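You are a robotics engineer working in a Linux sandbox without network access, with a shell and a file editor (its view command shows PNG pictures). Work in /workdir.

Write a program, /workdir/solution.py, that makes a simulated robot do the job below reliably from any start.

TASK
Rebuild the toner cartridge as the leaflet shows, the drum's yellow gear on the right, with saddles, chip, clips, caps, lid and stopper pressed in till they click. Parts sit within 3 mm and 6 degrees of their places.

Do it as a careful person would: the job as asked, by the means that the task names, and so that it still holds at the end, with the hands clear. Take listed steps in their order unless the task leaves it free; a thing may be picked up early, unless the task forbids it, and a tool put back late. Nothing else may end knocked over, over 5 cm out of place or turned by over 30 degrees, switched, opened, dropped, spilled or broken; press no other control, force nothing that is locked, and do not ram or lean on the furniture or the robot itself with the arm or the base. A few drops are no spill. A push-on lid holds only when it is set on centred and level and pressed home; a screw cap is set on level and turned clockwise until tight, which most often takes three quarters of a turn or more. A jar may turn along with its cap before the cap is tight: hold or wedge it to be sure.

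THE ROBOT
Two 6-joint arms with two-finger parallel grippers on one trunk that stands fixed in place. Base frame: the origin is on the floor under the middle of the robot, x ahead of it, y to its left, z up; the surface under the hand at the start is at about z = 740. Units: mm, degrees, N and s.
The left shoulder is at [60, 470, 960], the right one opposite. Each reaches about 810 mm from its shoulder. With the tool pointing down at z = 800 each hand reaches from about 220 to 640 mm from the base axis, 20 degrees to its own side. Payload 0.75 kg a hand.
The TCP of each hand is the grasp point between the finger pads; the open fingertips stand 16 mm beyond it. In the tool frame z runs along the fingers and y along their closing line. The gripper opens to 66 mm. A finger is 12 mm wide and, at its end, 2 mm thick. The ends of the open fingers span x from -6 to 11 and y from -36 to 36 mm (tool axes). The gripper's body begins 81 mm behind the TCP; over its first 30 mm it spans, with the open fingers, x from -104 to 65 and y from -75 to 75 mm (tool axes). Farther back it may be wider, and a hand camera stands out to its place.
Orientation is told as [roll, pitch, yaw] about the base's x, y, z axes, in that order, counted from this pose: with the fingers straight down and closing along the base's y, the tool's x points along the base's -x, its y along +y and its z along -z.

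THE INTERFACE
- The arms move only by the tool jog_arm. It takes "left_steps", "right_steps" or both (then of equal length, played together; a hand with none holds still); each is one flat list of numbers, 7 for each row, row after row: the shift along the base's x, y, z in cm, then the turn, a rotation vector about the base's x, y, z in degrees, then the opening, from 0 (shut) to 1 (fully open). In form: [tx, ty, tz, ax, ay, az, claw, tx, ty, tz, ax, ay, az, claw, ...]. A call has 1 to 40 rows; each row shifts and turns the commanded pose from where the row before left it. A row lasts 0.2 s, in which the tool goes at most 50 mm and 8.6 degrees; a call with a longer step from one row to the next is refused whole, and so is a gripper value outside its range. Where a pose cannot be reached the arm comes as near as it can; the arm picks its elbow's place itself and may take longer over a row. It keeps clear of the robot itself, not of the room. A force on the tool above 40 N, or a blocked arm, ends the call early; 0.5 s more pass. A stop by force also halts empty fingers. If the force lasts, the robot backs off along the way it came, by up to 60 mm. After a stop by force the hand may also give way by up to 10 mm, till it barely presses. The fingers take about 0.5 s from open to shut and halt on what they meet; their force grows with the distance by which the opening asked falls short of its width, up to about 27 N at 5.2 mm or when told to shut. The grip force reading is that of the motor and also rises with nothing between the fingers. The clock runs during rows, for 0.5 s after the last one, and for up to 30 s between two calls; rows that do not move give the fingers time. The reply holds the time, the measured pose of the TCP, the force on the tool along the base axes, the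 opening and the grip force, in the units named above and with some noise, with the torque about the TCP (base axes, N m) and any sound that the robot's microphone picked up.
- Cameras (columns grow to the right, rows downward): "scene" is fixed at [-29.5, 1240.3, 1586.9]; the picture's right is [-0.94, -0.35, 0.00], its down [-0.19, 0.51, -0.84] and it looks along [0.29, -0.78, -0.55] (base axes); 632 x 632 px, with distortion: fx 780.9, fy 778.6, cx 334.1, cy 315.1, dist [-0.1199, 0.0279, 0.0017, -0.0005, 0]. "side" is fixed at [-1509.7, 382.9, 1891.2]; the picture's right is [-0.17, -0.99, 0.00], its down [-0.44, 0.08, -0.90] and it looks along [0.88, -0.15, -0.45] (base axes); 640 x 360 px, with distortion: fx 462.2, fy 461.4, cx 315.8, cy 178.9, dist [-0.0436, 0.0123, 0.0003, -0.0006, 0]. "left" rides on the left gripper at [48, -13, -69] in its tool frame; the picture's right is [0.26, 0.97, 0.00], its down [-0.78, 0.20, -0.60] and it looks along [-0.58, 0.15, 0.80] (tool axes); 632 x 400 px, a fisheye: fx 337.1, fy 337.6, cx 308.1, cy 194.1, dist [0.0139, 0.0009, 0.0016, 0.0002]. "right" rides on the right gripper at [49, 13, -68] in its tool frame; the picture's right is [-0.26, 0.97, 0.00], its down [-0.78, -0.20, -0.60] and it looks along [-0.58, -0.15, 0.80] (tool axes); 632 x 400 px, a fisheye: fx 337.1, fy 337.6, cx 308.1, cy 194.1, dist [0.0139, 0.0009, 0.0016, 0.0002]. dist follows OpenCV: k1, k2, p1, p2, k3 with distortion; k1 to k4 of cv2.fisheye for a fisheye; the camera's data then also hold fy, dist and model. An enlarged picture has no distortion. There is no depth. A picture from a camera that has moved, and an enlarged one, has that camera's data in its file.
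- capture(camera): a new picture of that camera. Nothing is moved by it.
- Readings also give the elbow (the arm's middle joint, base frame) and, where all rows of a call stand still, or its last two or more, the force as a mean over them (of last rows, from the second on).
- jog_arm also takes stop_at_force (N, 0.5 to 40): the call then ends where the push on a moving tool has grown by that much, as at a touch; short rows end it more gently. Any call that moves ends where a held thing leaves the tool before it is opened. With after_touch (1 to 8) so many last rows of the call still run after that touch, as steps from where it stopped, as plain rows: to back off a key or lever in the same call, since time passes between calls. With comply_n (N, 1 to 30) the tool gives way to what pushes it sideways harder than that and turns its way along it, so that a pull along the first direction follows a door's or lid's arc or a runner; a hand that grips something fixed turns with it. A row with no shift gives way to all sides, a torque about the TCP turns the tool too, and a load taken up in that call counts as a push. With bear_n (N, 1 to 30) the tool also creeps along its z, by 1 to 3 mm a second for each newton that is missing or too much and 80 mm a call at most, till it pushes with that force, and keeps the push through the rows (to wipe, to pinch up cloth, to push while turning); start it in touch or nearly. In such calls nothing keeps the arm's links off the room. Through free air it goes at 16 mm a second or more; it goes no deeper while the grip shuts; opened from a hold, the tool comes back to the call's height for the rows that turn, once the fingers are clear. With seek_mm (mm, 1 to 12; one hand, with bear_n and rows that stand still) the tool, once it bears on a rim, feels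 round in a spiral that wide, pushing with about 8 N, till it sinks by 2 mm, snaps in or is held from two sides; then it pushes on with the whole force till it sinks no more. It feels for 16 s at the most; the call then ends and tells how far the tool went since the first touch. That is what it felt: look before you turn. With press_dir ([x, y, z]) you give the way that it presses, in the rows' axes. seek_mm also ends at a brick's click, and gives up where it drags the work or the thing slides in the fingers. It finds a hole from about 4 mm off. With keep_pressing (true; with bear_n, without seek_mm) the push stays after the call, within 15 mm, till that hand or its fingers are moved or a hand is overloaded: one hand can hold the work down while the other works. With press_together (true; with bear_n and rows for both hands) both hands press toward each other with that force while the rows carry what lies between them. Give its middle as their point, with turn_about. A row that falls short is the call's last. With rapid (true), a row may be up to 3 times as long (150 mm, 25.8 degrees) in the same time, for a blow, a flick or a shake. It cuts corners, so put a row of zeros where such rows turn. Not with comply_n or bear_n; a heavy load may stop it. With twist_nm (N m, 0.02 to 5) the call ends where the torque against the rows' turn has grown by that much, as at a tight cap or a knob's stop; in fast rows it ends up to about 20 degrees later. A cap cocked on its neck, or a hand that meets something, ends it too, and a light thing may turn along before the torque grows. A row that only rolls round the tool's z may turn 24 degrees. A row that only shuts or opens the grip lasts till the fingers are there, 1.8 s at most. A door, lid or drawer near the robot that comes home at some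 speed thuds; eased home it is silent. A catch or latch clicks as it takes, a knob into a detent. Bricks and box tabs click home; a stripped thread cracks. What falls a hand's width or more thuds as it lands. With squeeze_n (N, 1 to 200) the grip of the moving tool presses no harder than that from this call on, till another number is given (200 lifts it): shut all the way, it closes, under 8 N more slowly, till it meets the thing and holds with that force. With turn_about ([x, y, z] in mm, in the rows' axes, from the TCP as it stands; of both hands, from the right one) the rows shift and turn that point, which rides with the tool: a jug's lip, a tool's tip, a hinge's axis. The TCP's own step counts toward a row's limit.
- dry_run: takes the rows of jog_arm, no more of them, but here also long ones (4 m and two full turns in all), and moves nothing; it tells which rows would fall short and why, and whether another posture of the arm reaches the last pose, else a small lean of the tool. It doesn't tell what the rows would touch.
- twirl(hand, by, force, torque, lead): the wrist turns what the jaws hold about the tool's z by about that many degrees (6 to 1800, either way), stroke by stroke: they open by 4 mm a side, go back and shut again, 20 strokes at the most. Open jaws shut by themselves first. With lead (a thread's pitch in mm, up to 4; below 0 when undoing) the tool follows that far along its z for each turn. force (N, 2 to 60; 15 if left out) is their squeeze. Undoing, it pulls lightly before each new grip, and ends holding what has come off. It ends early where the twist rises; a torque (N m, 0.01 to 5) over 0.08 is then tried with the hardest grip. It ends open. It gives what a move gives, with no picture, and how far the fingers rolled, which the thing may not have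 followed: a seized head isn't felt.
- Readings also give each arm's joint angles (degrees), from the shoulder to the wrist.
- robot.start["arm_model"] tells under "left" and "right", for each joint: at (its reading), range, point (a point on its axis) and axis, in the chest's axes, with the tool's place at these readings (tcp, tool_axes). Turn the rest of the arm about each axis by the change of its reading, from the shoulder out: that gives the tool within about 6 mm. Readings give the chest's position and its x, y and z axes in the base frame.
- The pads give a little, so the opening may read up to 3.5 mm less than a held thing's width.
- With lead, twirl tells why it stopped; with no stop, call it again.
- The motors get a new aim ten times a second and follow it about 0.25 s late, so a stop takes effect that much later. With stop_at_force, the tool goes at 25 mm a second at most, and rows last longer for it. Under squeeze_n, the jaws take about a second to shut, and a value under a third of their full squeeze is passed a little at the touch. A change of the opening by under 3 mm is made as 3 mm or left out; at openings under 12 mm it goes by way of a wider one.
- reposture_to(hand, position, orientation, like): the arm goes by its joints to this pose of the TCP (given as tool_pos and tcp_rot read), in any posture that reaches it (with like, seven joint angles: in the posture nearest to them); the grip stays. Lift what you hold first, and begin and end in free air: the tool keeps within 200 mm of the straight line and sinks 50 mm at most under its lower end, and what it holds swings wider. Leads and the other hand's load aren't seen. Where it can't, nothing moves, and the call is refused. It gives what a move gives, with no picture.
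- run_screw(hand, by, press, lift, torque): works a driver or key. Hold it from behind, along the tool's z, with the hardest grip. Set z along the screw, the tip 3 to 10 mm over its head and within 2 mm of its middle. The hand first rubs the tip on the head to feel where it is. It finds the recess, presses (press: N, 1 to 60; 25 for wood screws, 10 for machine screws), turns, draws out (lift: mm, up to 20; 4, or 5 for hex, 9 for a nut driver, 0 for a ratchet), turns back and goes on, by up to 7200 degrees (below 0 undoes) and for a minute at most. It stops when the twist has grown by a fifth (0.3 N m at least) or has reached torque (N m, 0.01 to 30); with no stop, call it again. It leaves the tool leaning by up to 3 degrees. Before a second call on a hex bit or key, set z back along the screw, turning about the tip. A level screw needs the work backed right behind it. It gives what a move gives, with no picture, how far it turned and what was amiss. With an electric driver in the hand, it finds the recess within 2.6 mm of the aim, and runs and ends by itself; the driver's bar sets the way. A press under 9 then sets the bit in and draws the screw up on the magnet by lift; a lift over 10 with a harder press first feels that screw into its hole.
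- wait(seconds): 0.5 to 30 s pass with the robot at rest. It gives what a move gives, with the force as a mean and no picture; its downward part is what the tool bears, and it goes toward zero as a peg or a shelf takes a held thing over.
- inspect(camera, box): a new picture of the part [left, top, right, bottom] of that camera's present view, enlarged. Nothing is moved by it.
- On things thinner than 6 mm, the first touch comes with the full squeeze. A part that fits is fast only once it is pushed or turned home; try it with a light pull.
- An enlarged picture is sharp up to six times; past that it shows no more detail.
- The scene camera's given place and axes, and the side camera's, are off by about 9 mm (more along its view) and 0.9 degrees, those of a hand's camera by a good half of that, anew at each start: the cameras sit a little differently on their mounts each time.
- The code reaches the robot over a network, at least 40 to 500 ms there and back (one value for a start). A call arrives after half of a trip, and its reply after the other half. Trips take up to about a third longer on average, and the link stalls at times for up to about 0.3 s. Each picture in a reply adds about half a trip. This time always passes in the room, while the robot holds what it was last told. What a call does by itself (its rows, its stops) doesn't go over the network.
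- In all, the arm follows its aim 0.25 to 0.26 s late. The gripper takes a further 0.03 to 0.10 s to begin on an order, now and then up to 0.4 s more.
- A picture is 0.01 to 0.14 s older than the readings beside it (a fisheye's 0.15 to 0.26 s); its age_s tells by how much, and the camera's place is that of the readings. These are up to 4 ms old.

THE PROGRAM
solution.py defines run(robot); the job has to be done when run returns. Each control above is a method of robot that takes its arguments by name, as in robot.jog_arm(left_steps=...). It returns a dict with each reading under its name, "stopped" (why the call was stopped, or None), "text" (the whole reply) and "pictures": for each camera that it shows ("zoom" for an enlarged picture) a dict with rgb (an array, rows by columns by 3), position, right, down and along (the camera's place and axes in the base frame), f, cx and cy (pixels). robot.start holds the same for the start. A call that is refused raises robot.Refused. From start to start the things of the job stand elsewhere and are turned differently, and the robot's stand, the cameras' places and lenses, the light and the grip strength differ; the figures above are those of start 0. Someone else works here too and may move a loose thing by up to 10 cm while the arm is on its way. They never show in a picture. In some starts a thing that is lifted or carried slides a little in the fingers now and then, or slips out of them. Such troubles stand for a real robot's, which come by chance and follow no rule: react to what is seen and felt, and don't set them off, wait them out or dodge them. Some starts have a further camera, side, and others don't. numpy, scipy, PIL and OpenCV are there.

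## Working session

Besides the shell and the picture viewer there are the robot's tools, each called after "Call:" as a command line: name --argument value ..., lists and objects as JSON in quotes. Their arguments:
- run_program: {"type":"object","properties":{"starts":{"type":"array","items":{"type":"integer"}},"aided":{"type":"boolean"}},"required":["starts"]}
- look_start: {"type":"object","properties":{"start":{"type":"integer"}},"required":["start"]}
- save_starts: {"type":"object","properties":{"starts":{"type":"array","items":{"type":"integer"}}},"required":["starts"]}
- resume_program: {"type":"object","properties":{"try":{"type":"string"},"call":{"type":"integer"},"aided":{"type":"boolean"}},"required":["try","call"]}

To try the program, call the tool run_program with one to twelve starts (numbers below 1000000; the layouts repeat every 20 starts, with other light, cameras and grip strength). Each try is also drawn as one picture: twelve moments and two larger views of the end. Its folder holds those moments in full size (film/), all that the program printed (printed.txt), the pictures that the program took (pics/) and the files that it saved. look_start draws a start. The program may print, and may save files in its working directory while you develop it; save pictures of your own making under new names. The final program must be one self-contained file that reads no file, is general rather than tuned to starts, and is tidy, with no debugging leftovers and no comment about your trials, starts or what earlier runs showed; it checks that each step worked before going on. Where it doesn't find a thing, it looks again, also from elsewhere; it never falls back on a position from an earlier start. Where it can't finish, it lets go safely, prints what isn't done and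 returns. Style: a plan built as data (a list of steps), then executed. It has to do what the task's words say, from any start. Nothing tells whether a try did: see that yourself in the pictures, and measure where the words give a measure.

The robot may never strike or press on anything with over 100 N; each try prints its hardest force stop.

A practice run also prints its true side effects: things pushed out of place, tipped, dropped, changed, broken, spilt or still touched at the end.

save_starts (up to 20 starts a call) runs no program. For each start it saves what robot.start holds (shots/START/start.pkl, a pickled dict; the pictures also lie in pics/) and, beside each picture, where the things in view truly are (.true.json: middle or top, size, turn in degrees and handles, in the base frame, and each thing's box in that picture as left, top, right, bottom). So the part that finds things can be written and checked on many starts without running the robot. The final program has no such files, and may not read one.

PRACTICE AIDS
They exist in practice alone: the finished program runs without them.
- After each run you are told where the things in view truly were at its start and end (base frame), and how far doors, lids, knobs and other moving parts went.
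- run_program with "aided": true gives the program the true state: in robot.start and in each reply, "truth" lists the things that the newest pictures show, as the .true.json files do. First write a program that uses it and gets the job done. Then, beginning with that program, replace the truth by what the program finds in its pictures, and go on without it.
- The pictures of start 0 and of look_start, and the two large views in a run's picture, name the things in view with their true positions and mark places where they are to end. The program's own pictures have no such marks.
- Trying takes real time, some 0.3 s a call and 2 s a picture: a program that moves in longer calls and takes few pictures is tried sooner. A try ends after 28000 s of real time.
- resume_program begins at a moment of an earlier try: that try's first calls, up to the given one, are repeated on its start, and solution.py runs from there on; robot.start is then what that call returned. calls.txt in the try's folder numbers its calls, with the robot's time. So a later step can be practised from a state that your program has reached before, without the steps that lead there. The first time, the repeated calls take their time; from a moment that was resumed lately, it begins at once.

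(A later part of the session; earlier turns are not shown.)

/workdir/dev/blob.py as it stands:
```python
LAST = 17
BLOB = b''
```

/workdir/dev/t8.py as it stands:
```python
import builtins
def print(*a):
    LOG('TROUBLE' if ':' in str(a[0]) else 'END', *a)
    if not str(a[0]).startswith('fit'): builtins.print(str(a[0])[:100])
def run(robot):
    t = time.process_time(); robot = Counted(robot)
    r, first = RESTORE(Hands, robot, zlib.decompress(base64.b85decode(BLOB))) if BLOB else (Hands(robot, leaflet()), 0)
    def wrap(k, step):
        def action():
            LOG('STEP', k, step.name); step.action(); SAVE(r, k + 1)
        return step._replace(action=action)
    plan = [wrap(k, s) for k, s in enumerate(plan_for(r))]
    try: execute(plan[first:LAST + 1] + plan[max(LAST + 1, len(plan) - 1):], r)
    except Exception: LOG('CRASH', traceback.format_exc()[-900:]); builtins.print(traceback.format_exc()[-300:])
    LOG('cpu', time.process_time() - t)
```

```bash
cd /workdir; cat dev/src/75_planner*
```

```text
# ---------------------------------------------------------------- choosing how to take a thing and where to leave it

PLAY, BACK, LIFT = 7.0, 45.0, 50.0
TRANSFER_COST = 1.5

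Grasps = namedtuple('Grasps', 'poses tips widths costs')
# An arm takes a thing at one pose and leaves it at another; grasp is the tool's pose in the thing's frame.
Transfer = namedtuple('Transfer', 'arm grasp width start end final')


@cache
def grasps_of(kind):
    """All the ways to hold a kind of thing: poses and fingertip corners by symmetry and grasp."""
    poses, widths, costs = [], [], []
    angles = 7.5 * (np.arange(-6, 7) if kind.long else np.arange(48))
    for (middle, closing, width), angle, (depth, shallow) in product(kind.grips, angles, ((0, 0.5), (2, 0.25), (4.5, 0.05), (8, 0))):
        tip = shift(middle) @ turn(Z * 90 * closing[0]) @ turn(Y * (180 + angle)) @ shift(Z * depth)
        for pose in tip @ TWICE @ shift(-3, 0, -16):
            if (depth > 2 or not kind.long) and not touches(fingers(pose @ shift(Z * 1.2), width + 1), [Body(kind.solid, np.eye(4))]):
                poses.append(pose)
                widths.append(width)
                costs.append(shallow + (middle[0] / 70) ** 2 + 0.2 * (width != kind.grips[0][2]))
    corners = np.array([[(x, k * (width + PLAY) / 2, 16, 1) for x in (-1.8, 7.8) for k in (-1, 1)] for width in widths])
    poses = kind.same[:, None] @ np.array(poses)
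    return Grasps(poses, poses[..., :3, :] @ corners.transpose(0, 2, 1), widths, np.array(costs))


class Stand:
    """A pose at which a thing may be taken or left, and what each hold (an arm and a grasp) costs there."""

    def __init__(self, arms, kind, pose, around, tight=False, detour=0.0):
        self.arms, self.pose, self.around, self.tight = arms, pose, around, tight
        self.grasps, self.checked = grasps_of(kind), set()
        up = pose[2, :3]
        lean = np.degrees(np.arccos(np.clip(-self.grasps.poses[..., :3, 2] @ up, -1, 1)))
        usable = (lean < 56) & ((up @ self.grasps.tips).min(-1) + pose[2, 3] > TABLE + 1.2)
        tools = pose @ self.grasps.poses[usable]
        glance = np.degrees(np.arccos(np.clip(tools[:, 2, :3] @ (0.47, 0, -0.88), -1, 1)))
        awkward = (1.0 if tight else 0.6) * ((lean[usable] / 45) ** 2 + np.maximum(glance / 35 - 1.2, 0) ** 2)
        self.costs = np.full((len(arms), *usable.shape), np.inf, 'f4')
        for arm, costs in zip(arms, self.costs):
            strains = arm.strain(np.array([tools, shift(Z * LIFT) @ tools, tools @ shift(-Z * BACK)]))
            costs[usable] = awkward + (1, 0.2, 0.2) @ strains
        self.costs += self.grasps.costs + detour / 2000
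        self.best = self.costs.min(1).ravel()

    def shun(self, transfers):
        """Make holds dear that are like those of these transfers."""
        for transfer in transfers:
            apart = np.linalg.norm((self.grasps.poses - transfer.grasp) / (1, 1, 1, 30), axis=(-2, -1)).min(0)
            self.costs[self.arms.index(transfer.arm)] += np.exp(-(apart / 0.6) ** 2)
        self.best = self.costs.min(1).ravel()

    def choice(self, hold):
        """The indices of the arm, the best symmetry and the grasp."""
        k, g = divmod(hold, len(self.grasps.widths))
        return k, self.costs[k, :, g].argmin(), g

    def confirm(self, hold):
        """Whether the hand has room for that hold. If it has none, or none to spare, the choice is struck out or made dear."""
        choice = k, s, g = self.choice(hold)
        if choice in self.checked:
            return True
        self.checked.add(choice)
        arm, tool, width = self.arms[k], self.pose @ self.grasps.poses[s, g], self.grasps.widths[g]
        play, near = (2, 0.3) if self.tight else (PLAY, 1)
        ways = [(shift(-Z * 1.5 * self.tight) @ tool, near), (tool @ shift(-Z * 12), near), (shift(Z * 12) @ tool, near),
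                (tool @ shift(-Z * BACK), 8), (shift(Z * LIFT) @ tool, 8)]
        if any(touches(arm.bodies(arm.solve(pose), width + play), self.around, margin) for pose, margin in ways):
            self.costs[choice] = np.inf
        elif (self.tight and touches(fingers(tool @ shift(Z * 3), width + 4), self.around)
              or touches(fingers(tool, width + 12), [PLATFORM], 22)):
            self.costs[choice] += 0.8
        else:
            return True
        self.best[hold] = self.costs[k, :, g].min()
        return False


def cheapest_chain(start, spots, end, direct):
    """The cost and the (stand, hold) pairs of the best way from start to end, over two spots at most."""
    table = np.array([spot.best for spot in spots])
    while True:
        onward, links = [end.best], []
        for _ in range(2 if spots else 0):
            take = table + onward[-1]
            leave = table + (take.min(1) + TRANSFER_COST)[:, None]
            onward.append(leave.min(0))
            links.append((leave, take))
        totals = start.best + np.array(onward)
        totals[0] += 0 if direct else np.inf
        stops, hold = np.unravel_index(totals.argmin(), totals.shape)
        if totals.min() == np.inf:
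            return np.inf, []
        chain, visited = [(start, hold)], []
        for leave, take in links[:stops][::-1]:
            k = leave[:, hold].argmin()
            chain += [(spots[k], hold), (spots[k], take[k].argmin())]
            hold = take[k].argmin()
            visited.append(k)
        chain.append((end, hold))
        if all(stand.confirm(hold) for stand, hold in chain[::-1]):
            return totals.min(), chain
        for k in visited:
            table[k] = spots[k].best


class Planner(Senses):
    """The rig, able to work out how a thing gets to its place."""

    def workplace(self):
        """Where the shell should stand for both arms to reach all of it; as it is, if that is nearly as good."""
        def cost(place):
            track = self.track(place)
            ends = [self.rack, *(part for part in self.parts if part.kind.long and not part.fitted)]
            return (((place[0, 3] - max(405, self.edge + 125)) / 25) ** 2 + (place[1, 3] / 50) ** 2
                    + sum(20 if part is self.rack else 4 for part in ends if touches([part.body], track, 8)))

        pose = self.shell.pose
        facing = 90 * np.sign(heading(pose[:, 0]))
        best = min((shift(x, y, TABLE) @ turn(Z * facing) for x in range(400, 451, 10) if x > self.edge + 100
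                    for y in range(-110, 111, 10)), key=cost)
        return pose if cost(pose) + ((heading(pose[:, 0]) - facing) / 10) ** 2 < cost(best) + 2 else best

    def track(self, place):
        """The room that the shell sweeps on its way to a place."""
        step = step_between(self.shell.pose, place)
        return [Body(FOOTPRINT, nudge(self.shell.pose, step * share)) for share in np.linspace(0, 1, 4)]

    def spots(self, part):
        """Poses on the free table at which a part may be put down."""
        kind, around = part.kind, self.things([part]) + self.background + self.track(self.place)
        cells = np.array([(x, y, TABLE + 3) for x in np.arange(self.edge + 28, 600, 15) for y in range(-480, 481, 15)
                          if np.hypot(x - 60, abs(y) - 470) < 680])
        room = np.min([solid.depth(apply(inv(pose), cells)) for solid, pose, _ in around], 0)
        chosen = []
        for k in np.argsort(-np.minimum(room, 40) + np.abs(cells[:, 1]) / 20):
            if room[k] > 28 and len(chosen) < 30 and all(np.linalg.norm(cells[k] - other) > 50 for other in chosen):
                chosen.append(cells[k])
        rests = kind.rests[:1 if kind.long else 2]
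        poses = [shift(*cell[:2], 0) @ pose for cell in chosen for rest in rests for pose in kind.turnings(rest, 22.5)]
        return [pose for pose in poses if bounds(part.solid, pose)[:, 0].min() > self.edge + 10
                and not touches([Body(part.solid, pose)], around, 15)]

    def next_transfer(self, part, direct=True):
        """The first transfer on the best way from where a part lies to its seat."""
        kind, shell = part.kind, self.place
        around = self.obstacles([part])
        start = Stand(self.arms, kind, part.pose, around, tight=touches([part.body], [Body(FOOTPRINT, self.shell.pose)]))
        end = Stand(self.arms, kind, shift(Z * part.drop) @ shell @ part.seat, around if direct else FURNITURE + [Body(self.shell.solid, shell)], tight=True)
        for stand in (start, end):
            stand.shun(part.failed)
        cost, chain = cheapest_chain(start, [], end, direct)
        if cost > TRANSFER_COST + 1:
            spots = [Stand(self.arms, kind, pose, around, detour=sum(np.linalg.norm((pose - s.pose)[:2, 3]) for s in (start, end)))
                     for pose in self.spots(part)]
            cost, chain = cheapest_chain(start, spots, end, direct)
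        if not chain:
            raise Trouble('no grasp takes the %s from where it lies to its place' % kind.name)
        LOG('plan', kind.name, cost, ' '.join('%s(%d,%d,up%d)%d°w%d=%.1f' % ('LR'[s.choice(h)[0]], *s.pose[:2, 3], np.abs(s.pose[2, :3]).argmax(), round(np.degrees(np.arccos(min(1, -(s.pose @ s.grasps.poses[s.choice(h)[1:]])[2, 2])))), s.grasps.widths[s.choice(h)[2]], s.best[h]) for s, h in chain))
        return self.transfer_of(kind, chain)

    def transfer_of(self, kind, chain):
        (start, hold), (end, _) = chain[:2]
        (k, s, g), (_, t, _) = start.choice(hold), end.choice(hold)
        grasp = start.grasps.poses[s, g]
        pose = end.pose @ kind.same[t] @ inv(kind.same[s])
        return Transfer(self.arms[k], grasp, start.grasps.widths[g], start.pose, pose, len(chain) == 2)
```

```bash
cd /workdir; cat dev/src/80_hands* dev/src/90_plan*; cat dev/mk.sh dev/build.sh dev/show.sh; ls dev
```

```text
# ---------------------------------------------------------------- taking, leaving and fitting

TIP = np.array([[3, 0, 14.0]])
# Where beside its seat, as the pictures have it, a part is tried in turn.
TRIES = [(0, 0), (0, 0), (1, 0), (-1, 0), (0, 1), (0, -1)]


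class Hands(Planner):
    """The rig, able to move things."""
    under_way = None

    def grip(self, arm, opening):
        arm.opening = opening
        arm.play(STILL * 3)

    def room(self, part, tool, width):
        """How wide the fingers may open round a part there."""
        around = self.obstacles([part])
        return min(FULL_GAP, width + next((play for play in (12, 9, 7, 5) if not touches(fingers(tool, width + play), around, 1)), 3.5))

    def move(self, arm, goal, pace=8.0):
        arm.follow(arm.line(arm.tool, goal, pace))

    def close_in(self, arm, goal, way):
        """Go on along the way to the goal; returns how far short of it the fingertips stay."""
        def short():
            return (apply(goal, TIP) - apply(arm.tool, TIP))[0] @ way

        arm.advance(way * short())
        if 1 < short() < 3:
            arm.advance(way * short())
        LOG('    close in', short(), (apply(arm.tool, TIP) - apply(goal, TIP))[0])
        return short()

    def take(self, part, transfer):
        """Close the hand on a part, after a last look at it from just above."""
        arm, grasp, planned = transfer.arm, transfer.grasp, part.pose
        self.park(arm.twin)
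        arm.opening, part.sure = self.room(part, planned @ grasp, transfer.width), False
        self.travel(arm, planned @ grasp @ shift(-Z * BACK))
        self.last_look(part, arm)
        goal = part.pose @ grasp
        LOG('  take', part.name, arm.hand, arm.opening, step_between(planned @ grasp, goal))
        arm.approach(goal @ shift(-Z * 20), goal[:3, 2], TIP, 0.9)
        if self.close_in(arm, goal, goal[:3, 2]) > 3:
            arm.relax()
            raise Trouble('the fingers met something beside the %s' % part.name)
        self.close_on(arm, part, transfer.width)
        LOG('    gripped', arm.gap, transfer.width, step_between(goal, arm.tool))
        arm.held, arm.grasp = part, grasp @ shift((inv(goal) @ arm.tool)[:3, 3] * (1, 0, 1))

    def close_on(self, arm, part, width):
        self.grip(arm, 0)
        if not max(width - 3.5, 0.5) < arm.gap < width + 2:
            self.release(arm, part, max(arm.gap, width))
            raise Trouble('the fingers missed the %s' % part.name)

    def release(self, arm, part, width):
        self.things()
        arm.held = None
        self.grip(arm, self.room(part, arm.tool, width))
        self.move(arm, arm.tool @ shift(-Z * 15), 4)
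        self.move(arm, arm.tool @ shift(Z * (15 - BACK)))

    def in_hand(self, arm, shots):
        """A model of the held part as the shots have it between the fingers, where it may have slid or turned."""
        part, tool = arm.held, arm.tool
        model = Model(part.solid, tool @ inv(arm.grasp), (2.5, 0.7, 1.5, 1.5, 4, 1.5), tool[:3, :3])
        pose, found = best_fit(model, [], shots, 3)
        LOG('    in hand', part.name, found, step_between(inv(tool) @ model.pose @ shift(part.solid.middle), inv(tool) @ pose @ shift(part.solid.middle)), arm.gap)
        DUMP('hand', [(part.name, shot, model.pose, pose) for shot in shots])
        return model._replace(pose=pose) if found > 0.35 else model

    def check_grasp(self, arm):
        self.things()
        shot = self.shoot(arm, bounds(arm.held.solid, arm.held.pose, 8))
        arm.grasp = inv(self.in_hand(arm, [shot]).pose) @ arm.tool

    def put_down(self, part, transfer):
        arm = transfer.arm
        self.travel(arm, shift(Z * LIFT) @ transfer.end @ arm.grasp)
        self.check_grasp(arm)
        goal = transfer.end @ arm.grasp
        arm.approach(shift(Z * 9) @ goal, -Z, TIP, 3)
        self.close_in(arm, shift(-Z) @ goal, -Z)
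        self.release(arm, part, transfer.width)
        part.pose, part.sure = shift(*(part.middle - apply(transfer.end, part.solid.middle))[:2], 0) @ transfer.end, True

    def watch(self, part, eyes, model_of):
        """Look at a part at the shell from these arms, and fit the shell and a model of the part to their shots.
        Sets the shell's pose as the first camera has it; returns the part's pose and the share of its edges found."""
        self.things()
        shell = Model(self.shell.solid, self.shell.pose, (4, 4, 0.7, 0.2, 0.2, 1))
        turned = [spun(shell.pose, self.shell.middle, angle) for angle in (-1.5, 0, 1.5)]
        shots = [self.shoot(eye, bounds(part.solid, part.pose, 14 if part.kind.long else 36)) for eye in eyes]
        seen = [best_fit(shell, slide(shell.solid, turned, shot, 10)[:2], [shot], 2.5)[0] for shot in shots]
        LOG('    shell', *[step_between(shell.pose, pose) for pose in seen])
        DUMP('shell', [('shell', shot, shell.pose, pose) for shot, pose in zip(shots, seen)])
        for shot, pose in zip(shots, seen):
            shot.camera = seen[0] @ inv(pose) @ shot.camera
        (pose, found), result = fit_all([shell._replace(pose=seen[0]), model_of(shots)], shots, 2, loose=True)
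        LOG('    joint', found, result[1], step_between(shell.pose, pose))
        if found < 0.4:
            raise Trouble('the shell is not where it was')
        self.shell.pose = pose
        return result

    def watch_held(self, arm, eyes):
        pose, found = self.watch(arm.held, eyes, partial(self.in_hand, arm))
        if found < 0.35:
            raise Trouble('the %s cannot be made out in the hand' % arm.held.name)
        arm.grasp = inv(pose) @ arm.tool

    def observer(self, arm, part):
        """Bring the other arm's camera to watch the part; a list of that arm, if it can."""
        self.things()
        own = unit(part.middle - (arm.tool @ arm.mount)[:3, 3])

        def alike(other, poses):
            return 2 * (unit(part.middle - (poses @ other.mount)[:, :3, 3]) @ own) ** 2

        ends = part.solid.skin[np.abs(part.solid.skin[:, 0]) > 85] if part.kind.long else part.solid.skin
        top = apply(part.pose, thinned(ends, 24))
        other = self.face([arm.twin], top, (260, 320) if part.kind.long else (170, 230, 290), (15, 30, 45), [part], alike, 0.8)
        LOG('    observer', other is not None)
        return [other] if other else []

    def insert(self, part, transfer):
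        """Bring the held part to its seat, press it home if it is one that clicks, and let go."""
        arm, seat = transfer.arm, shift(-Z * part.drop) @ inv(self.place) @ transfer.end
        self.shell.sure = False

        def above(height, aside=(0, 0)):
            return self.shell.pose @ shift(*aside, height) @ seat @ arm.grasp

        def miss():
            return apply(inv(self.shell.pose) @ arm.tool @ inv(arm.grasp), part.ends) - apply(seat, part.ends)

        def check_room():
            low = above(1 if part.push else part.drop + 4)
            if arm.strain(low) == np.inf or touches(arm.bodies(arm.solve(low), arm.gap + 1), self.obstacles([part])):
                raise Trouble('the %s sits askew in the fingers' % part.name)

        self.travel(arm, above(LIFT + part.drop))
        self.watch_held(arm, [arm])
        check_room()
        self.move(arm, above(part.entry + 11), 6)
        eyes = [arm] + self.observer(arm, part)
        for aside in TRIES:
            self.watch_held(arm, eyes)
            check_room()
            arm.approach(above(part.entry + 3.5, aside), -Z, apply(inv(arm.grasp), part.ends), 0.8 if part.kind.long else 0.6)
            lead = arm.aim - arm.angles
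            arm.advance(-Z * (miss()[:, 2].mean() - (part.entry - 3 if part.push else part.drop - 0.5)))
            LOG('  down', aside, miss().ravel())
            if part.push:
                self.press(arm, lead, miss)
                LOG('  pressed', self.latched, miss().ravel())
                if not self.latched and (np.abs(miss()) < (3, 3, part.entry - 2.5)).all():
                    self.press(arm, self.grip_higher(arm, transfer.width), miss)
                    LOG('  pressed', self.latched, miss().ravel())
            else:
                if miss()[:, 2].mean() > part.drop + 1:
                    arm.advance(-Z * min(miss()[:, 2].mean() - part.drop, 4))
                arm.relax()
                self.watch_held(arm, eyes)
                LOG('  rests', miss().ravel())
            if self.latched if part.push else miss()[:, 2].max() < (part.entry + part.drop) / 2:
                break
            self.move(arm, shift(Z * (part.entry + 11 - miss()[:, 2].min())) @ arm.tool, 4)
        else:
            raise Trouble('the %s does not go into its place' % part.name)
        if part.push:
            self.shell.pose = self.shell.pose @ shift(*miss().mean(0)[:2], 0)
        self.release(arm, part, transfer.width)
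        if not part.push:
            self.check_seat(part, seat, eyes)
        self.mark(part, True)

    def check_seat(self, part, seat, eyes):
        """See that a part that was only laid in has sunk into its seat at both ends."""
        def lying(shots):
            model = Model(part.solid, self.shell.pose @ seat, (2, 2, 2, 3, 3, 3))
            raised = [self.shell.pose @ moved_about(seat, apply(seat, part.solid.middle), np.r_[0, 0, (a + b) / 2, 0, np.degrees((a - b) / 250), 0])
                      for a, b in product((0, part.entry / 2, part.entry), repeat=2) if a or b]
            return model._replace(pose=best_fit(model, raised, shots, 3)[0])

        part.pose = self.shell.pose @ seat
        part.pose, found = self.watch(part, eyes, lying)
        miss = apply(inv(self.shell.pose) @ part.pose, part.ends) - apply(seat, part.ends)
        LOG('  seated', found, miss.ravel())
        part.sure = found > 0.5
        if not part.sure or np.linalg.norm(miss, axis=1).max() > 2.5:
            raise Trouble('the %s has not sunk into its seat' % part.name)

    def mark(self, part, fitted):
        """A part that is fitted counts as a piece of the shell."""
        part.fitted = fitted
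        self.shell.solid = Solid(SHAPES['shell'] + [p._replace(a=apply(other.seat, p.a), b=apply(other.seat, p.b))
                                                    for other in self.parts if other.fitted for p in other.solid.pieces], 1.5)

    def grip_higher(self, arm, width):
        """Take a part that stands in its place anew, a little higher up. Returns the joints' lead downward."""
        self.things()
        part, tool = arm.held, arm.tool
        self.grip(arm, self.room(part, tool, width))
        arm.approach(shift(Z * 3) @ tool, -Z, TIP, 1.0)
        lead = arm.aim - arm.angles
        self.close_on(arm, part, width)
        arm.grasp = inv(part.pose) @ arm.tool
        LOG('    higher', step_between(tool, arm.tool), arm.gap)
        return lead

    def press(self, arm, lead, miss):
        """Push the held part straight down, ever harder till it clicks unless it has missed its guide, and ease off."""
        contact, part = arm.tool, arm.held
        for force in range(4, part.push + 1, 4):
            if self.latched or force > 12 and miss()[:, 2].max() > part.entry + 1:
                break
            self.things()
            level = shift(Z * (arm.tool - contact)[2, 3]) @ contact
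            arm.command([arm.solve(level) + lead + arm.yielding(part.middle, -Z * force)] * 3)
            LOG('    press', force, (apply(arm.tool, TIP) - apply(contact, TIP))[0], np.array(arm.reply[arm.hand + '_contact_force']), arm.gap)
        arm.relax()

    def carry(self, part, direct=True):
        """Make the next transfer of a part on its way to its seat."""
        transfer = self.next_transfer(part, direct)
        self.under_way = part, transfer
        self.sounds.clear()
        self.take(part, transfer)
        self.move(transfer.arm, shift(Z * LIFT) @ transfer.arm.tool, 6)
        self.check_grasp(transfer.arm)
        (self.insert if transfer.final else self.put_down)(part, transfer)
        self.under_way = None

    def position_shell(self):
        """Slide the shell to where both arms reach it, after clearing its way."""
        shell, self.place = self.shell, self.workplace()
        LOG('workplace', shell.pose[:3, 3], self.place[:3, 3])
        if self.place is shell.pose:
            return
        for part in self.parts:
            if not part.fitted and touches([part.body], self.track(self.place), 10):
                self.carry(part, direct=False)
        around = self.obstacles([shell])
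        start, end = (Stand(self.arms, shell.kind, pose, around + [Body(shell.solid, pose)]) for pose in (shell.pose, self.place))
        start.shun(shell.failed)
        _, chain = cheapest_chain(start, [], end, True)
        if chain:
            transfer = self.transfer_of(shell.kind, chain)
            self.under_way = shell, transfer
            self.take(shell, transfer)
            self.move(transfer.arm, self.place @ transfer.grasp, 6)
            self.release(transfer.arm, shell, transfer.width)
            self.under_way = None
            self.find_shell()
        self.place = shell.pose

    def install(self, part):
        """Bring a part into its seat, by way of the table if it has to be taken anew, and see that it stays there."""
        for _ in range(6):
            self.catch_up()
            if not part.fitted:
                self.position_shell()
                self.carry(part)
            elif part.push and not self.latched:
                self.mark(part, False)
                raise Trouble('the %s has come out again' % part.name)
            else:
                return
        raise Trouble('the %s does not come to lie as it should' % part.name)

    def recover(self):
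        """After trouble: put back what is still held, and draw the hands up from the table."""
        part, transfer = self.under_way or (None, None)
        for arm in self.arms:
            self.grip(arm, arm.opening)
            if part and part.push and self.latched:
                self.mark(part, True)
            if arm.held and (arm.gap < 0.5 or part is self.shell or part.fitted):
                self.release(arm, part, transfer.width)
            if apply(arm.tool, TIP)[0, 2] < TABLE + 70:
                self.move(arm, shift(Z * LIFT) @ arm.tool if arm.held else arm.tool @ shift(-Z * BACK), 6)
        if part:
            if transfer.arm.held:
                self.put_down(part, transfer._replace(end=transfer.start))
            part.failed.append(transfer)
        self.under_way, self.shell.sure = None, False

    def withdraw(self):
        for arm in self.arms:
            self.park(arm)
# ---------------------------------------------------------------- the job

Step = namedtuple('Step', 'name action tries')


def leaflet():
    """The parts in the leaflet's order, each with its seat in the shell."""
    return [
        Part('chip', (-69.85, -69.05, 4), entry=8, push=24),
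        Part('white saddle', (-108, -27.95, 4), entry=5, push=28),
        Part('blue saddle', (108, -27.95, 4), entry=5, push=28),
        Part('charge roller', (0, -27.95, 16.5), entry=8.5),
        Part('developer roller', (0, 4.15, 27), entry=20),
        Part('drum', (0, -16.9, 32), entry=20, drop=5),
        Part('auger', (0, 39.2, 16), entry=19, drop=6),
        Part('lid', (0, 38.7, 27), entry=5, push=36),
        Part('wiper', (0, -48.5, 29.8), entry=11.2),
        Part('stopper', (85, 38.7, 30), entry=6, push=32),
        Part('cap', (-127.5, -8.35, 40.2), entry=7, push=24),
        Part('cap', (127.5, -8.35, 40.2), entry=7, push=24),
        Part('clip', (-112, -48.5, 31.8), entry=9.2, push=28),
        Part('clip', (112, -48.5, 31.8), entry=9.2, push=28),
        Part('cover', (0, -8.35, 45.8), entry=7.6),
    ]


def plan_for(hands):
    return [Step('calibrate the arms on the shell', hands.calibrate, 3),
            Step('look the table over', hands.survey, 3),
            *[Step('fit the ' + part.name, partial(hands.install, part), 8) for part in hands.parts],
            Step('draw the hands back', hands.withdraw, 3)]


def succeeds(step, hands):
    """Try a step till it works, recovering after each trouble."""
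    for attempt in range(step.tries):
        try:
            if attempt:
                hands.recover()
            step.action()
            return True
        except (Trouble, hands.robot.Refused, np.linalg.LinAlgError) as trouble:
            print('%s: %s' % (step.name, trouble))
    return False


def execute(plan, hands):
    for k, step in enumerate(plan):
        if not succeeds(step, hands):
            succeeds(Step('let go', hands.recover, 3), hands)
            succeeds(plan[-1], hands)
            print('Not done: %s.' % ', '.join(rest.name for rest in plan[k:]))
            return
    print('The cartridge is rebuilt.')


def run(robot):
    hands = Hands(robot, leaflet())
    execute(plan_for(hands), hands)
#!/bin/bash
# mk.sh LAST [run step]: dev build that ends after step LAST, resumed from the state saved in that run before that step
cd /workdir; python3 - "$@" <<'PY'
import sys,glob,zlib,base64,re
a=sys.argv[1:]; blob=b''
if len(a)>1:
    d=glob.glob('runs/%s*'%a[1])[0]; c=int(re.search(r'\[(\d+)\] STATE %s\n'%a[2],open(d+'/log.txt').read()).group(1)); print('resume',d,'call',c)
    blob=base64.b85encode(zlib.compress(open(d+'/state%04d.pkl'%c,'rb').read()))
open('dev/blob.py','w').write('LAST = %s\nBLOB = %r\n'%(a[0],blob))
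PY
dev/build.sh dev/devlog.py dev/blob.py ${MAIN:-dev/t8.py}
#!/bin/bash
# build.sh [extra files]: concatenates the sources into solution.py
cd /workdir; python3 - "$@" <<'PY'
import glob,sys
open('solution.py','w').write('\n\n\n'.join(open(f).read().strip('\n') for f in sorted(glob.glob('dev/src/*.py'))+sys.argv[1:])+'\n')
PY
python3 -m py_compile solution.py && wc -l solution.py; rm -rf __pycache__
#!/bin/bash
# show.sh RUN [grep -v pattern]
cd /workdir; cat runs/$1*/log.txt | grep -av 'File\|~~\|SAID ..stops so' | grep -v "${2:-@@@}" | sed 's/  */ /g; s/\[ /[/g' | cut -c1-190
a1.py
a2.py
a3.py
ba.pkl
ba.py
base.py
blob.py
build.sh
cal.py
devlog.py
ed.py
ffing.py
ffing0.py
ffing2.py
fhand.py
fing.pkl
fkin.py
fkin2.py
fkin3.py
fkin4.py
flong.py
frack.py
froll.py
fshell.py
fsmall.py
geo.py
kin.py
kin_012_start16.pkl
kin_012_start3.pkl
kin_012_start5.pkl
lib.py
m.png
m1.png
mk.sh
mont.py
mount.pkl
paints.pkl
paints.py
paints2.py
photo.py
pic.py
plansim.py
plot.py
ps1.txt
ps2.txt
psall.sh
r0.txt
r1.txt
rank.py
sheet.py
shell.pkl
show.sh
small.pkl
smoke.py
src
src_v1
src_v2
t1.py
t10.py
t11.py
t2.py
t3.py
t4.py
t5.py
t6.py
t7.py
t8.py
t9.py
t_a.py
t_b.py
true16.py
v1.py
vd.py
wire.py
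zm.py
```

```bash
cd /workdir; cat dev/devlog.py dev/t8.py dev/lib.py dev/ed.py dev/vd.py dev/pic.py; ls runs | tail -12
```

```text
import pickle, time, traceback, os, builtins
np.set_printoptions(precision=2, suppress=True, linewidth=220)
CALLS = [0]
def LOG(*a):
    with open('log.txt', 'a') as f: builtins.print('[%d]' % CALLS[0], *[round(float(x), 2) if isinstance(x, (float, np.floating)) else x for x in a], file=f)
def _plain(o):
    if isinstance(o, View):
        names = {id(k.solid): n for n, k in KINDS.items()}; names.update({id(globals()[n]): n for n in ('FINGER', 'PALM', 'UPPER_LINK', 'FORE_LINK')})
        return dict(shot=True, lens={k: (cv2.imencode('.png', v)[1] if k == 'rgb' else v) for k, v in o.lens.items()}, camera=o.camera, screens=[(names.get(id(b.solid)) or len(b.solid.pieces), b.pose, b.margin) for b in o.screens])
    return [_plain(x) for x in o] if isinstance(o, (list, tuple)) else o
def DUMP(tag, o):
    with open('dump.pkl', 'ab') as f: pickle.dump((tag, CALLS[0], _plain(o)), f)
class Counted:
    def __init__(s, robot): s.r = robot; s.start = robot.start; s.Refused = robot.Refused
    def __getattr__(s, name):
        def call(**k):
            CALLS[0] += 1
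            reply = getattr(s.r, name)(**k)
            said = SAID(reply) if name == 'jog_arm' else None
            if said: LOG('    SAID', said)
            return reply
        return call
def SAID(reply): return [l for l in reply['text'].split('\n') if not l.startswith(('left', 'right', 'time_s', 'chest', 'head', 'stops so far'))]
import io, zlib, base64
def _statics():
    d = {('kind', n): k for n, k in KINDS.items()}; d.update({('solid', n): k.solid for n, k in KINDS.items()}); d['unknown'] = UNKNOWN.solid
    return d
def SAVE(rig, step):
    ids = {id(v): k for k, v in _statics().items()}; ids[id(rig.robot)] = 'robot'
    class P(pickle.Pickler):
        def persistent_id(s, o):
            if id(o) in ids: return ids[id(o)]
            if isinstance(o, Solid): return ('pieces', [tuple(p) for p in o.pieces])
            if isinstance(o, np.ndarray) and o.ndim == 3 and o.dtype == 'u1': return ('zeros', o.shape)
    plain = dict(rig={k: v for k, v in vars(rig).items() if k not in ('arms', 'parts', 'shell', 'rack', 'background', 'under_way')}, background=[tuple(b) for b in rig.background],
                 arms=[{k: v for k, v in vars(a).items() if k not in ('twin', 'held', 'reply')} for a in rig.arms], parts=[(p.pose, p.fitted, p.sure) for p in [rig.shell, rig.rack, *rig.parts]], step=step, calls=CALLS[0])
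    b = io.BytesIO(); P(b).dump(plain); open('state%04d.pkl' % CALLS[0], 'wb').write(b.getvalue()); LOG('STATE', step)
def RESTORE(cls, robot, blob):
    class U(pickle.Unpickler):
        def persistent_load(s, k):
            if k == 'robot': return robot
            if k[0] == 'pieces': return Solid([Piece(*p) for p in k[1]], 200)
            if k[0] == 'zeros': return np.zeros(k[1], 'u1')
            return _statics()[k]
    s = U(io.BytesIO(blob)).load(); start = robot.start
    robot.start = dict(pictures=dict(left=None, right=None), **{h + k: v for h in ('left', 'right') for k, v in (('_tcp_rot', [0, 0, 0]), ('_tool_pos', [300, 0, 900]), ('_finger_gap', 66))})
    rig = cls(robot, leaflet()); vars(rig).update(s['rig']); rig.background = [Body(*b) for b in s['background']]
    for a, v in zip(rig.arms, s['arms']): vars(a).update(v); a.sounds = rig.sounds
    for p, v in zip([rig.shell, rig.rack, *rig.parts], s['parts']): p.pose, p.fitted, p.sure = v
    for p in rig.parts:
        if p.fitted: rig.shell.solid = rig.shell.solid; PIECES = rig.shell.solid.pieces + [q._replace(a=apply(p.seat, q.a), b=apply(p.seat, q.b)) for q in p.solid.pieces]; rig.shell.solid = type('S', (), dict(pieces=PIECES))
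    if any(p.fitted for p in rig.parts): rig.shell.solid = Solid(rig.shell.solid.pieces, 1.5)
    for a, v in zip(rig.arms, s['arms']):
        if v.get('aim') is None: a.aim = a.angles
    CALLS[0] = s['calls']; return rig, s['step']
import builtins
def print(*a):
    LOG('TROUBLE' if ':' in str(a[0]) else 'END', *a)
    if not str(a[0]).startswith('fit'): builtins.print(str(a[0])[:100])
def run(robot):
    t = time.process_time(); robot = Counted(robot)
    r, first = RESTORE(Hands, robot, zlib.decompress(base64.b85decode(BLOB))) if BLOB else (Hands(robot, leaflet()), 0)
    def wrap(k, step):
        def action():
            LOG('STEP', k, step.name); step.action(); SAVE(r, k + 1)
        return step._replace(action=action)
    plan = [wrap(k, s) for k, s in enumerate(plan_for(r))]
    try: execute(plan[first:LAST + 1] + plan[max(LAST + 1, len(plan) - 1):], r)
    except Exception: LOG('CRASH', traceback.format_exc()[-900:]); builtins.print(traceback.format_exc()[-300:])
    LOG('cpu', time.process_time() - t)
import glob as _g, os as _o
for _f in sorted(_g.glob('/workdir/dev/src/*.py')): exec(compile(open(_f).read(),_f,'exec'))
import json,pickle,glob,time,sys
from PIL import Image, ImageDraw
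np.set_printoptions(precision=2,suppress=True,linewidth=170)
def LOG(*a): print(*[round(float(x),2) if isinstance(x,(float,np.floating)) else x for x in a])
def survey_shots(run): return [Shot(l,c,[Body(FINGER,p,m) for p,m in sc]) for l,c,sc in pickle.load(open(f'/workdir/runs/{run}/survey.pkl','rb'))]
def truth(start): return json.load(open(f'/workdir/shots/{start%20}/pics/000_scene.true.json'))['things']
def mosaic(shots,h=742,res=2.0):
    g=np.mgrid[850:150:-res,700:-700:-res]; P=np.c_[g.reshape(2,-1).T,np.full(g[0].size,h)]; acc=0;W=1e-9
    for s in shots:
        w=(s.sees(P)*(300/np.linalg.norm(P-s.eye,axis=1))**16).reshape(g[0].shape)[...,None]
        acc=acc+w*cv2.remap(s.lens['rgb'],s.project(P).reshape(*g[0].shape,2).astype('f4'),None,1); W=W+w
    return (acc/W).astype('u1')
def DUMP(*a): pass
@cache
def solid_named(n):
    if isinstance(n,str): return KINDS[n].solid if n in KINDS else globals()[n]
    P=KINDS['shell'].solid.pieces
    for p in leaflet():
        if len(P)<n: P=P+[q._replace(a=apply(p.seat,q.a),b=apply(p.seat,q.b)) for q in p.solid.pieces]
    return Solid(P,1.5)
def _rich(o):
    if isinstance(o,dict) and o.get('shot'):
        return Shot({k:(cv2.imdecode(v,1) if k=='rgb' else v) for k,v in o['lens'].items()},o['camera'],[Body(solid_named(n),p,m) for n,p,m in o['screens']])
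    return [_rich(x) for x in o] if isinstance(o,list) else o
def dumps(run,tag=None):
    with open(glob.glob(f'/workdir/runs/{run}*')[0]+'/dump.pkl','rb') as f:
        while True:
            try: t,c,o=pickle.load(f)
            except EOFError: return
            if tag is None or t in tag.split('|'): yield t,c,_rich(o)
def draw(shot,items,size=420,gamma=.7,text=''):
    a=((shot.lens['rgb']/255.)**gamma*255).astype('u1'); k=size/a.shape[1]; a=cv2.resize(a,None,fx=k,fy=k,interpolation=cv2.INTER_AREA)
    for n,(S,T) in enumerate(items):
        if T is None: continue
        p,_=shot.edges(S,T,1500)
        if len(p):
            for x,y in (shot.project(apply(T,p))+.5)*k-.5: cv2.circle(a,(int(x*16),int(y*16)),8,[(255,0,0),(0,255,255),(255,0,255)][n%3],-1,cv2.LINE_AA,4)
    cv2.putText(a,text,(3,14),0,.45,(255,0,255)); return np.pad(a,((0,size-a.shape[0]),(0,0),(0,0)))
def sheet(ims,cols=4):
    ims=list(ims)
    while len(ims)%cols: ims.append(ims[0]*0)
    Image.fromarray(np.concatenate([np.concatenate(ims[k:k+cols],1) for k in range(0,len(ims),cols)])).save('/workdir/dev/m.png')
NAME={'cartridge shell':'shell','toner auger':'auger','imaging drum':'drum','drum wiper':'wiper','drum cover':'cover','white roller saddle':'white saddle','blue roller saddle':'blue saddle','wiper clip':'clip','bearing cap':'cap','counter chip':'chip','hopper lid':'lid','hopper stopper':'stopper'}
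def sub(f,a,b):
    f=glob.glob('/workdir/dev/src/'+f+'*')[0]; s=open(f).read(); assert s.count(a)==1,(f,a,s.count(a)); open(f,'w').write(s.replace(a,b))
def surveys():
    for d in sorted(glob.glob('/workdir/runs/*')):
        run=d.split('/')[-1]; st=int(run.split('start')[1])
        if _o.path.exists(d+'/survey.pkl'): yield run,st,survey_shots(run)
        elif _o.path.exists(d+'/dump.pkl') and (run[:3] in('021','023') or run>'035'):
            x=next(dumps(run,'survey'),None)
            if x: yield run,st,x[2]
def true_rest(t):
    k=KINDS[NAME.get(t['name'],t['name'])]; c=t['centre']
    rest=k.rests[0] if k.long or t['tilt']==0 and k.name in('clip','stopper') or t['tilt']==90 else k.rests[1]
    return k,(shift(0,0,16)@rest if k.rolls and c[2]>760 else rest)
def restore(run,call):
    """offline rig at a saved state; arms follow perfectly and record their paths"""
    g=globals(); keep={k:g[k] for k in('LOG','DUMP')}; exec(open('/workdir/dev/devlog.py').read(),g); g.update(keep)
    class R: start={}
    r,step=RESTORE(Hands,R(),open(glob.glob(f'/workdir/runs/{run}*')[0]+'/state%04d.pkl'%call,'rb').read()); r.paths=[]
    def follow(a,path,hold=False,trust=1): r.paths.append((a,[a.angles]+list(path))); a.reading=path[-1]-a.offset
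    for a in r.arms: a.follow=partial(follow,a)
    return r
def clearance(bodies,obst):
    return min(float(o.solid.depth(apply(inv(o.pose)@b.pose,b.solid.probes)).min()) for b in bodies for o in obst)
import glob
def _f(f): return glob.glob('/workdir/dev/src/'+f+'*')[0]
def sub(f,a,b):
    f=_f(f); s=open(f).read(); assert s.count(a)==1,(f,a,s.count(a)); open(f,'w').write(s.replace(a,b))
def redef(f,name,text):
    """replace the def/class called name (with its body) by text"""
    import re
    f=_f(f); L=open(f).read().split('\n'); idx=[i for i,l in enumerate(L) if re.match(r'\s*(def|class) '+name+r'\b',l)]; assert len(idx)==1,(name,idx)
    i=idx[0]; ind=len(L[i])-len(L[i].lstrip()); j=i+1
    while j<len(L) and (not L[j].strip() or len(L[j])-len(L[j].lstrip())>ind): j+=1
    while not L[j-1].strip(): j-=1
    new=text.strip('\n').split('\n') if text.strip() else []
    open(f,'w').write('\n'.join(L[:i]+new+L[j+(0 if new else 1):]))
exec(open('/workdir/dev/lib.py').read())
run,tags,lo,hi=sys.argv[1],sys.argv[2],int(sys.argv[3]),int(sys.argv[4])
ims=[]
for t,c,o in dumps(run,tags):
    if lo<=c<=hi:
        for it in (o if isinstance(o[0],list) else [o]):
            n,shot,a,b=it[:4]
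            ims.append(draw(shot,[(max((x.solid for x in shot.screens),key=lambda S:len(S.pieces)) if n=='shell' else KINDS[n].solid,b)] if len(sys.argv)<6 else [],text='%d %s %s'%(c,t,n)))
sheet(ims[:16])
"""pic.py RUN LO HI: the program's pictures between these calls"""
import sys,glob
from PIL import Image,ImageDraw
d=glob.glob('/workdir/runs/%s*'%sys.argv[1])[0]; lo,hi=map(int,sys.argv[2:4])
calls=[int(l.split()[0]) for l in open(d+'/calls.txt') if l.split()[-1] in('inspect','capture')]
pics=sorted((p for p in glob.glob(d+'/pics/*.png') if int(p.split('/')[-1].split('_')[0])>0),key=lambda p:int(p.split('/')[-1].split('_')[0]))
print(len(calls),len(pics)); calls=calls[len(calls)-len(pics):]
S=[(c,p) for c,p in zip(calls,pics) if lo<=c<=hi][:12]; n=min(4,len(S)); k=1400//n if n>2 else 640
W=Image.new('RGB',(k*n,k*-(-len(S)//n)))
for i,(c,p) in enumerate(S):
    im=Image.open(p).convert('RGB').point(lambda v:255*(v/255)**.75); im.thumbnail((k,k)); ImageDraw.Draw(im).text((3,3),str(c),(255,0,255)); W.paste(im,(i%n*k,i//n*k))
W.save('/workdir/dev/m.png')
035_start42
035_start43
036_start40
036_start41
036_start42
036_start43
037_start41
038_start1
039_start40
039_start42
039_start43
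039_start44
```

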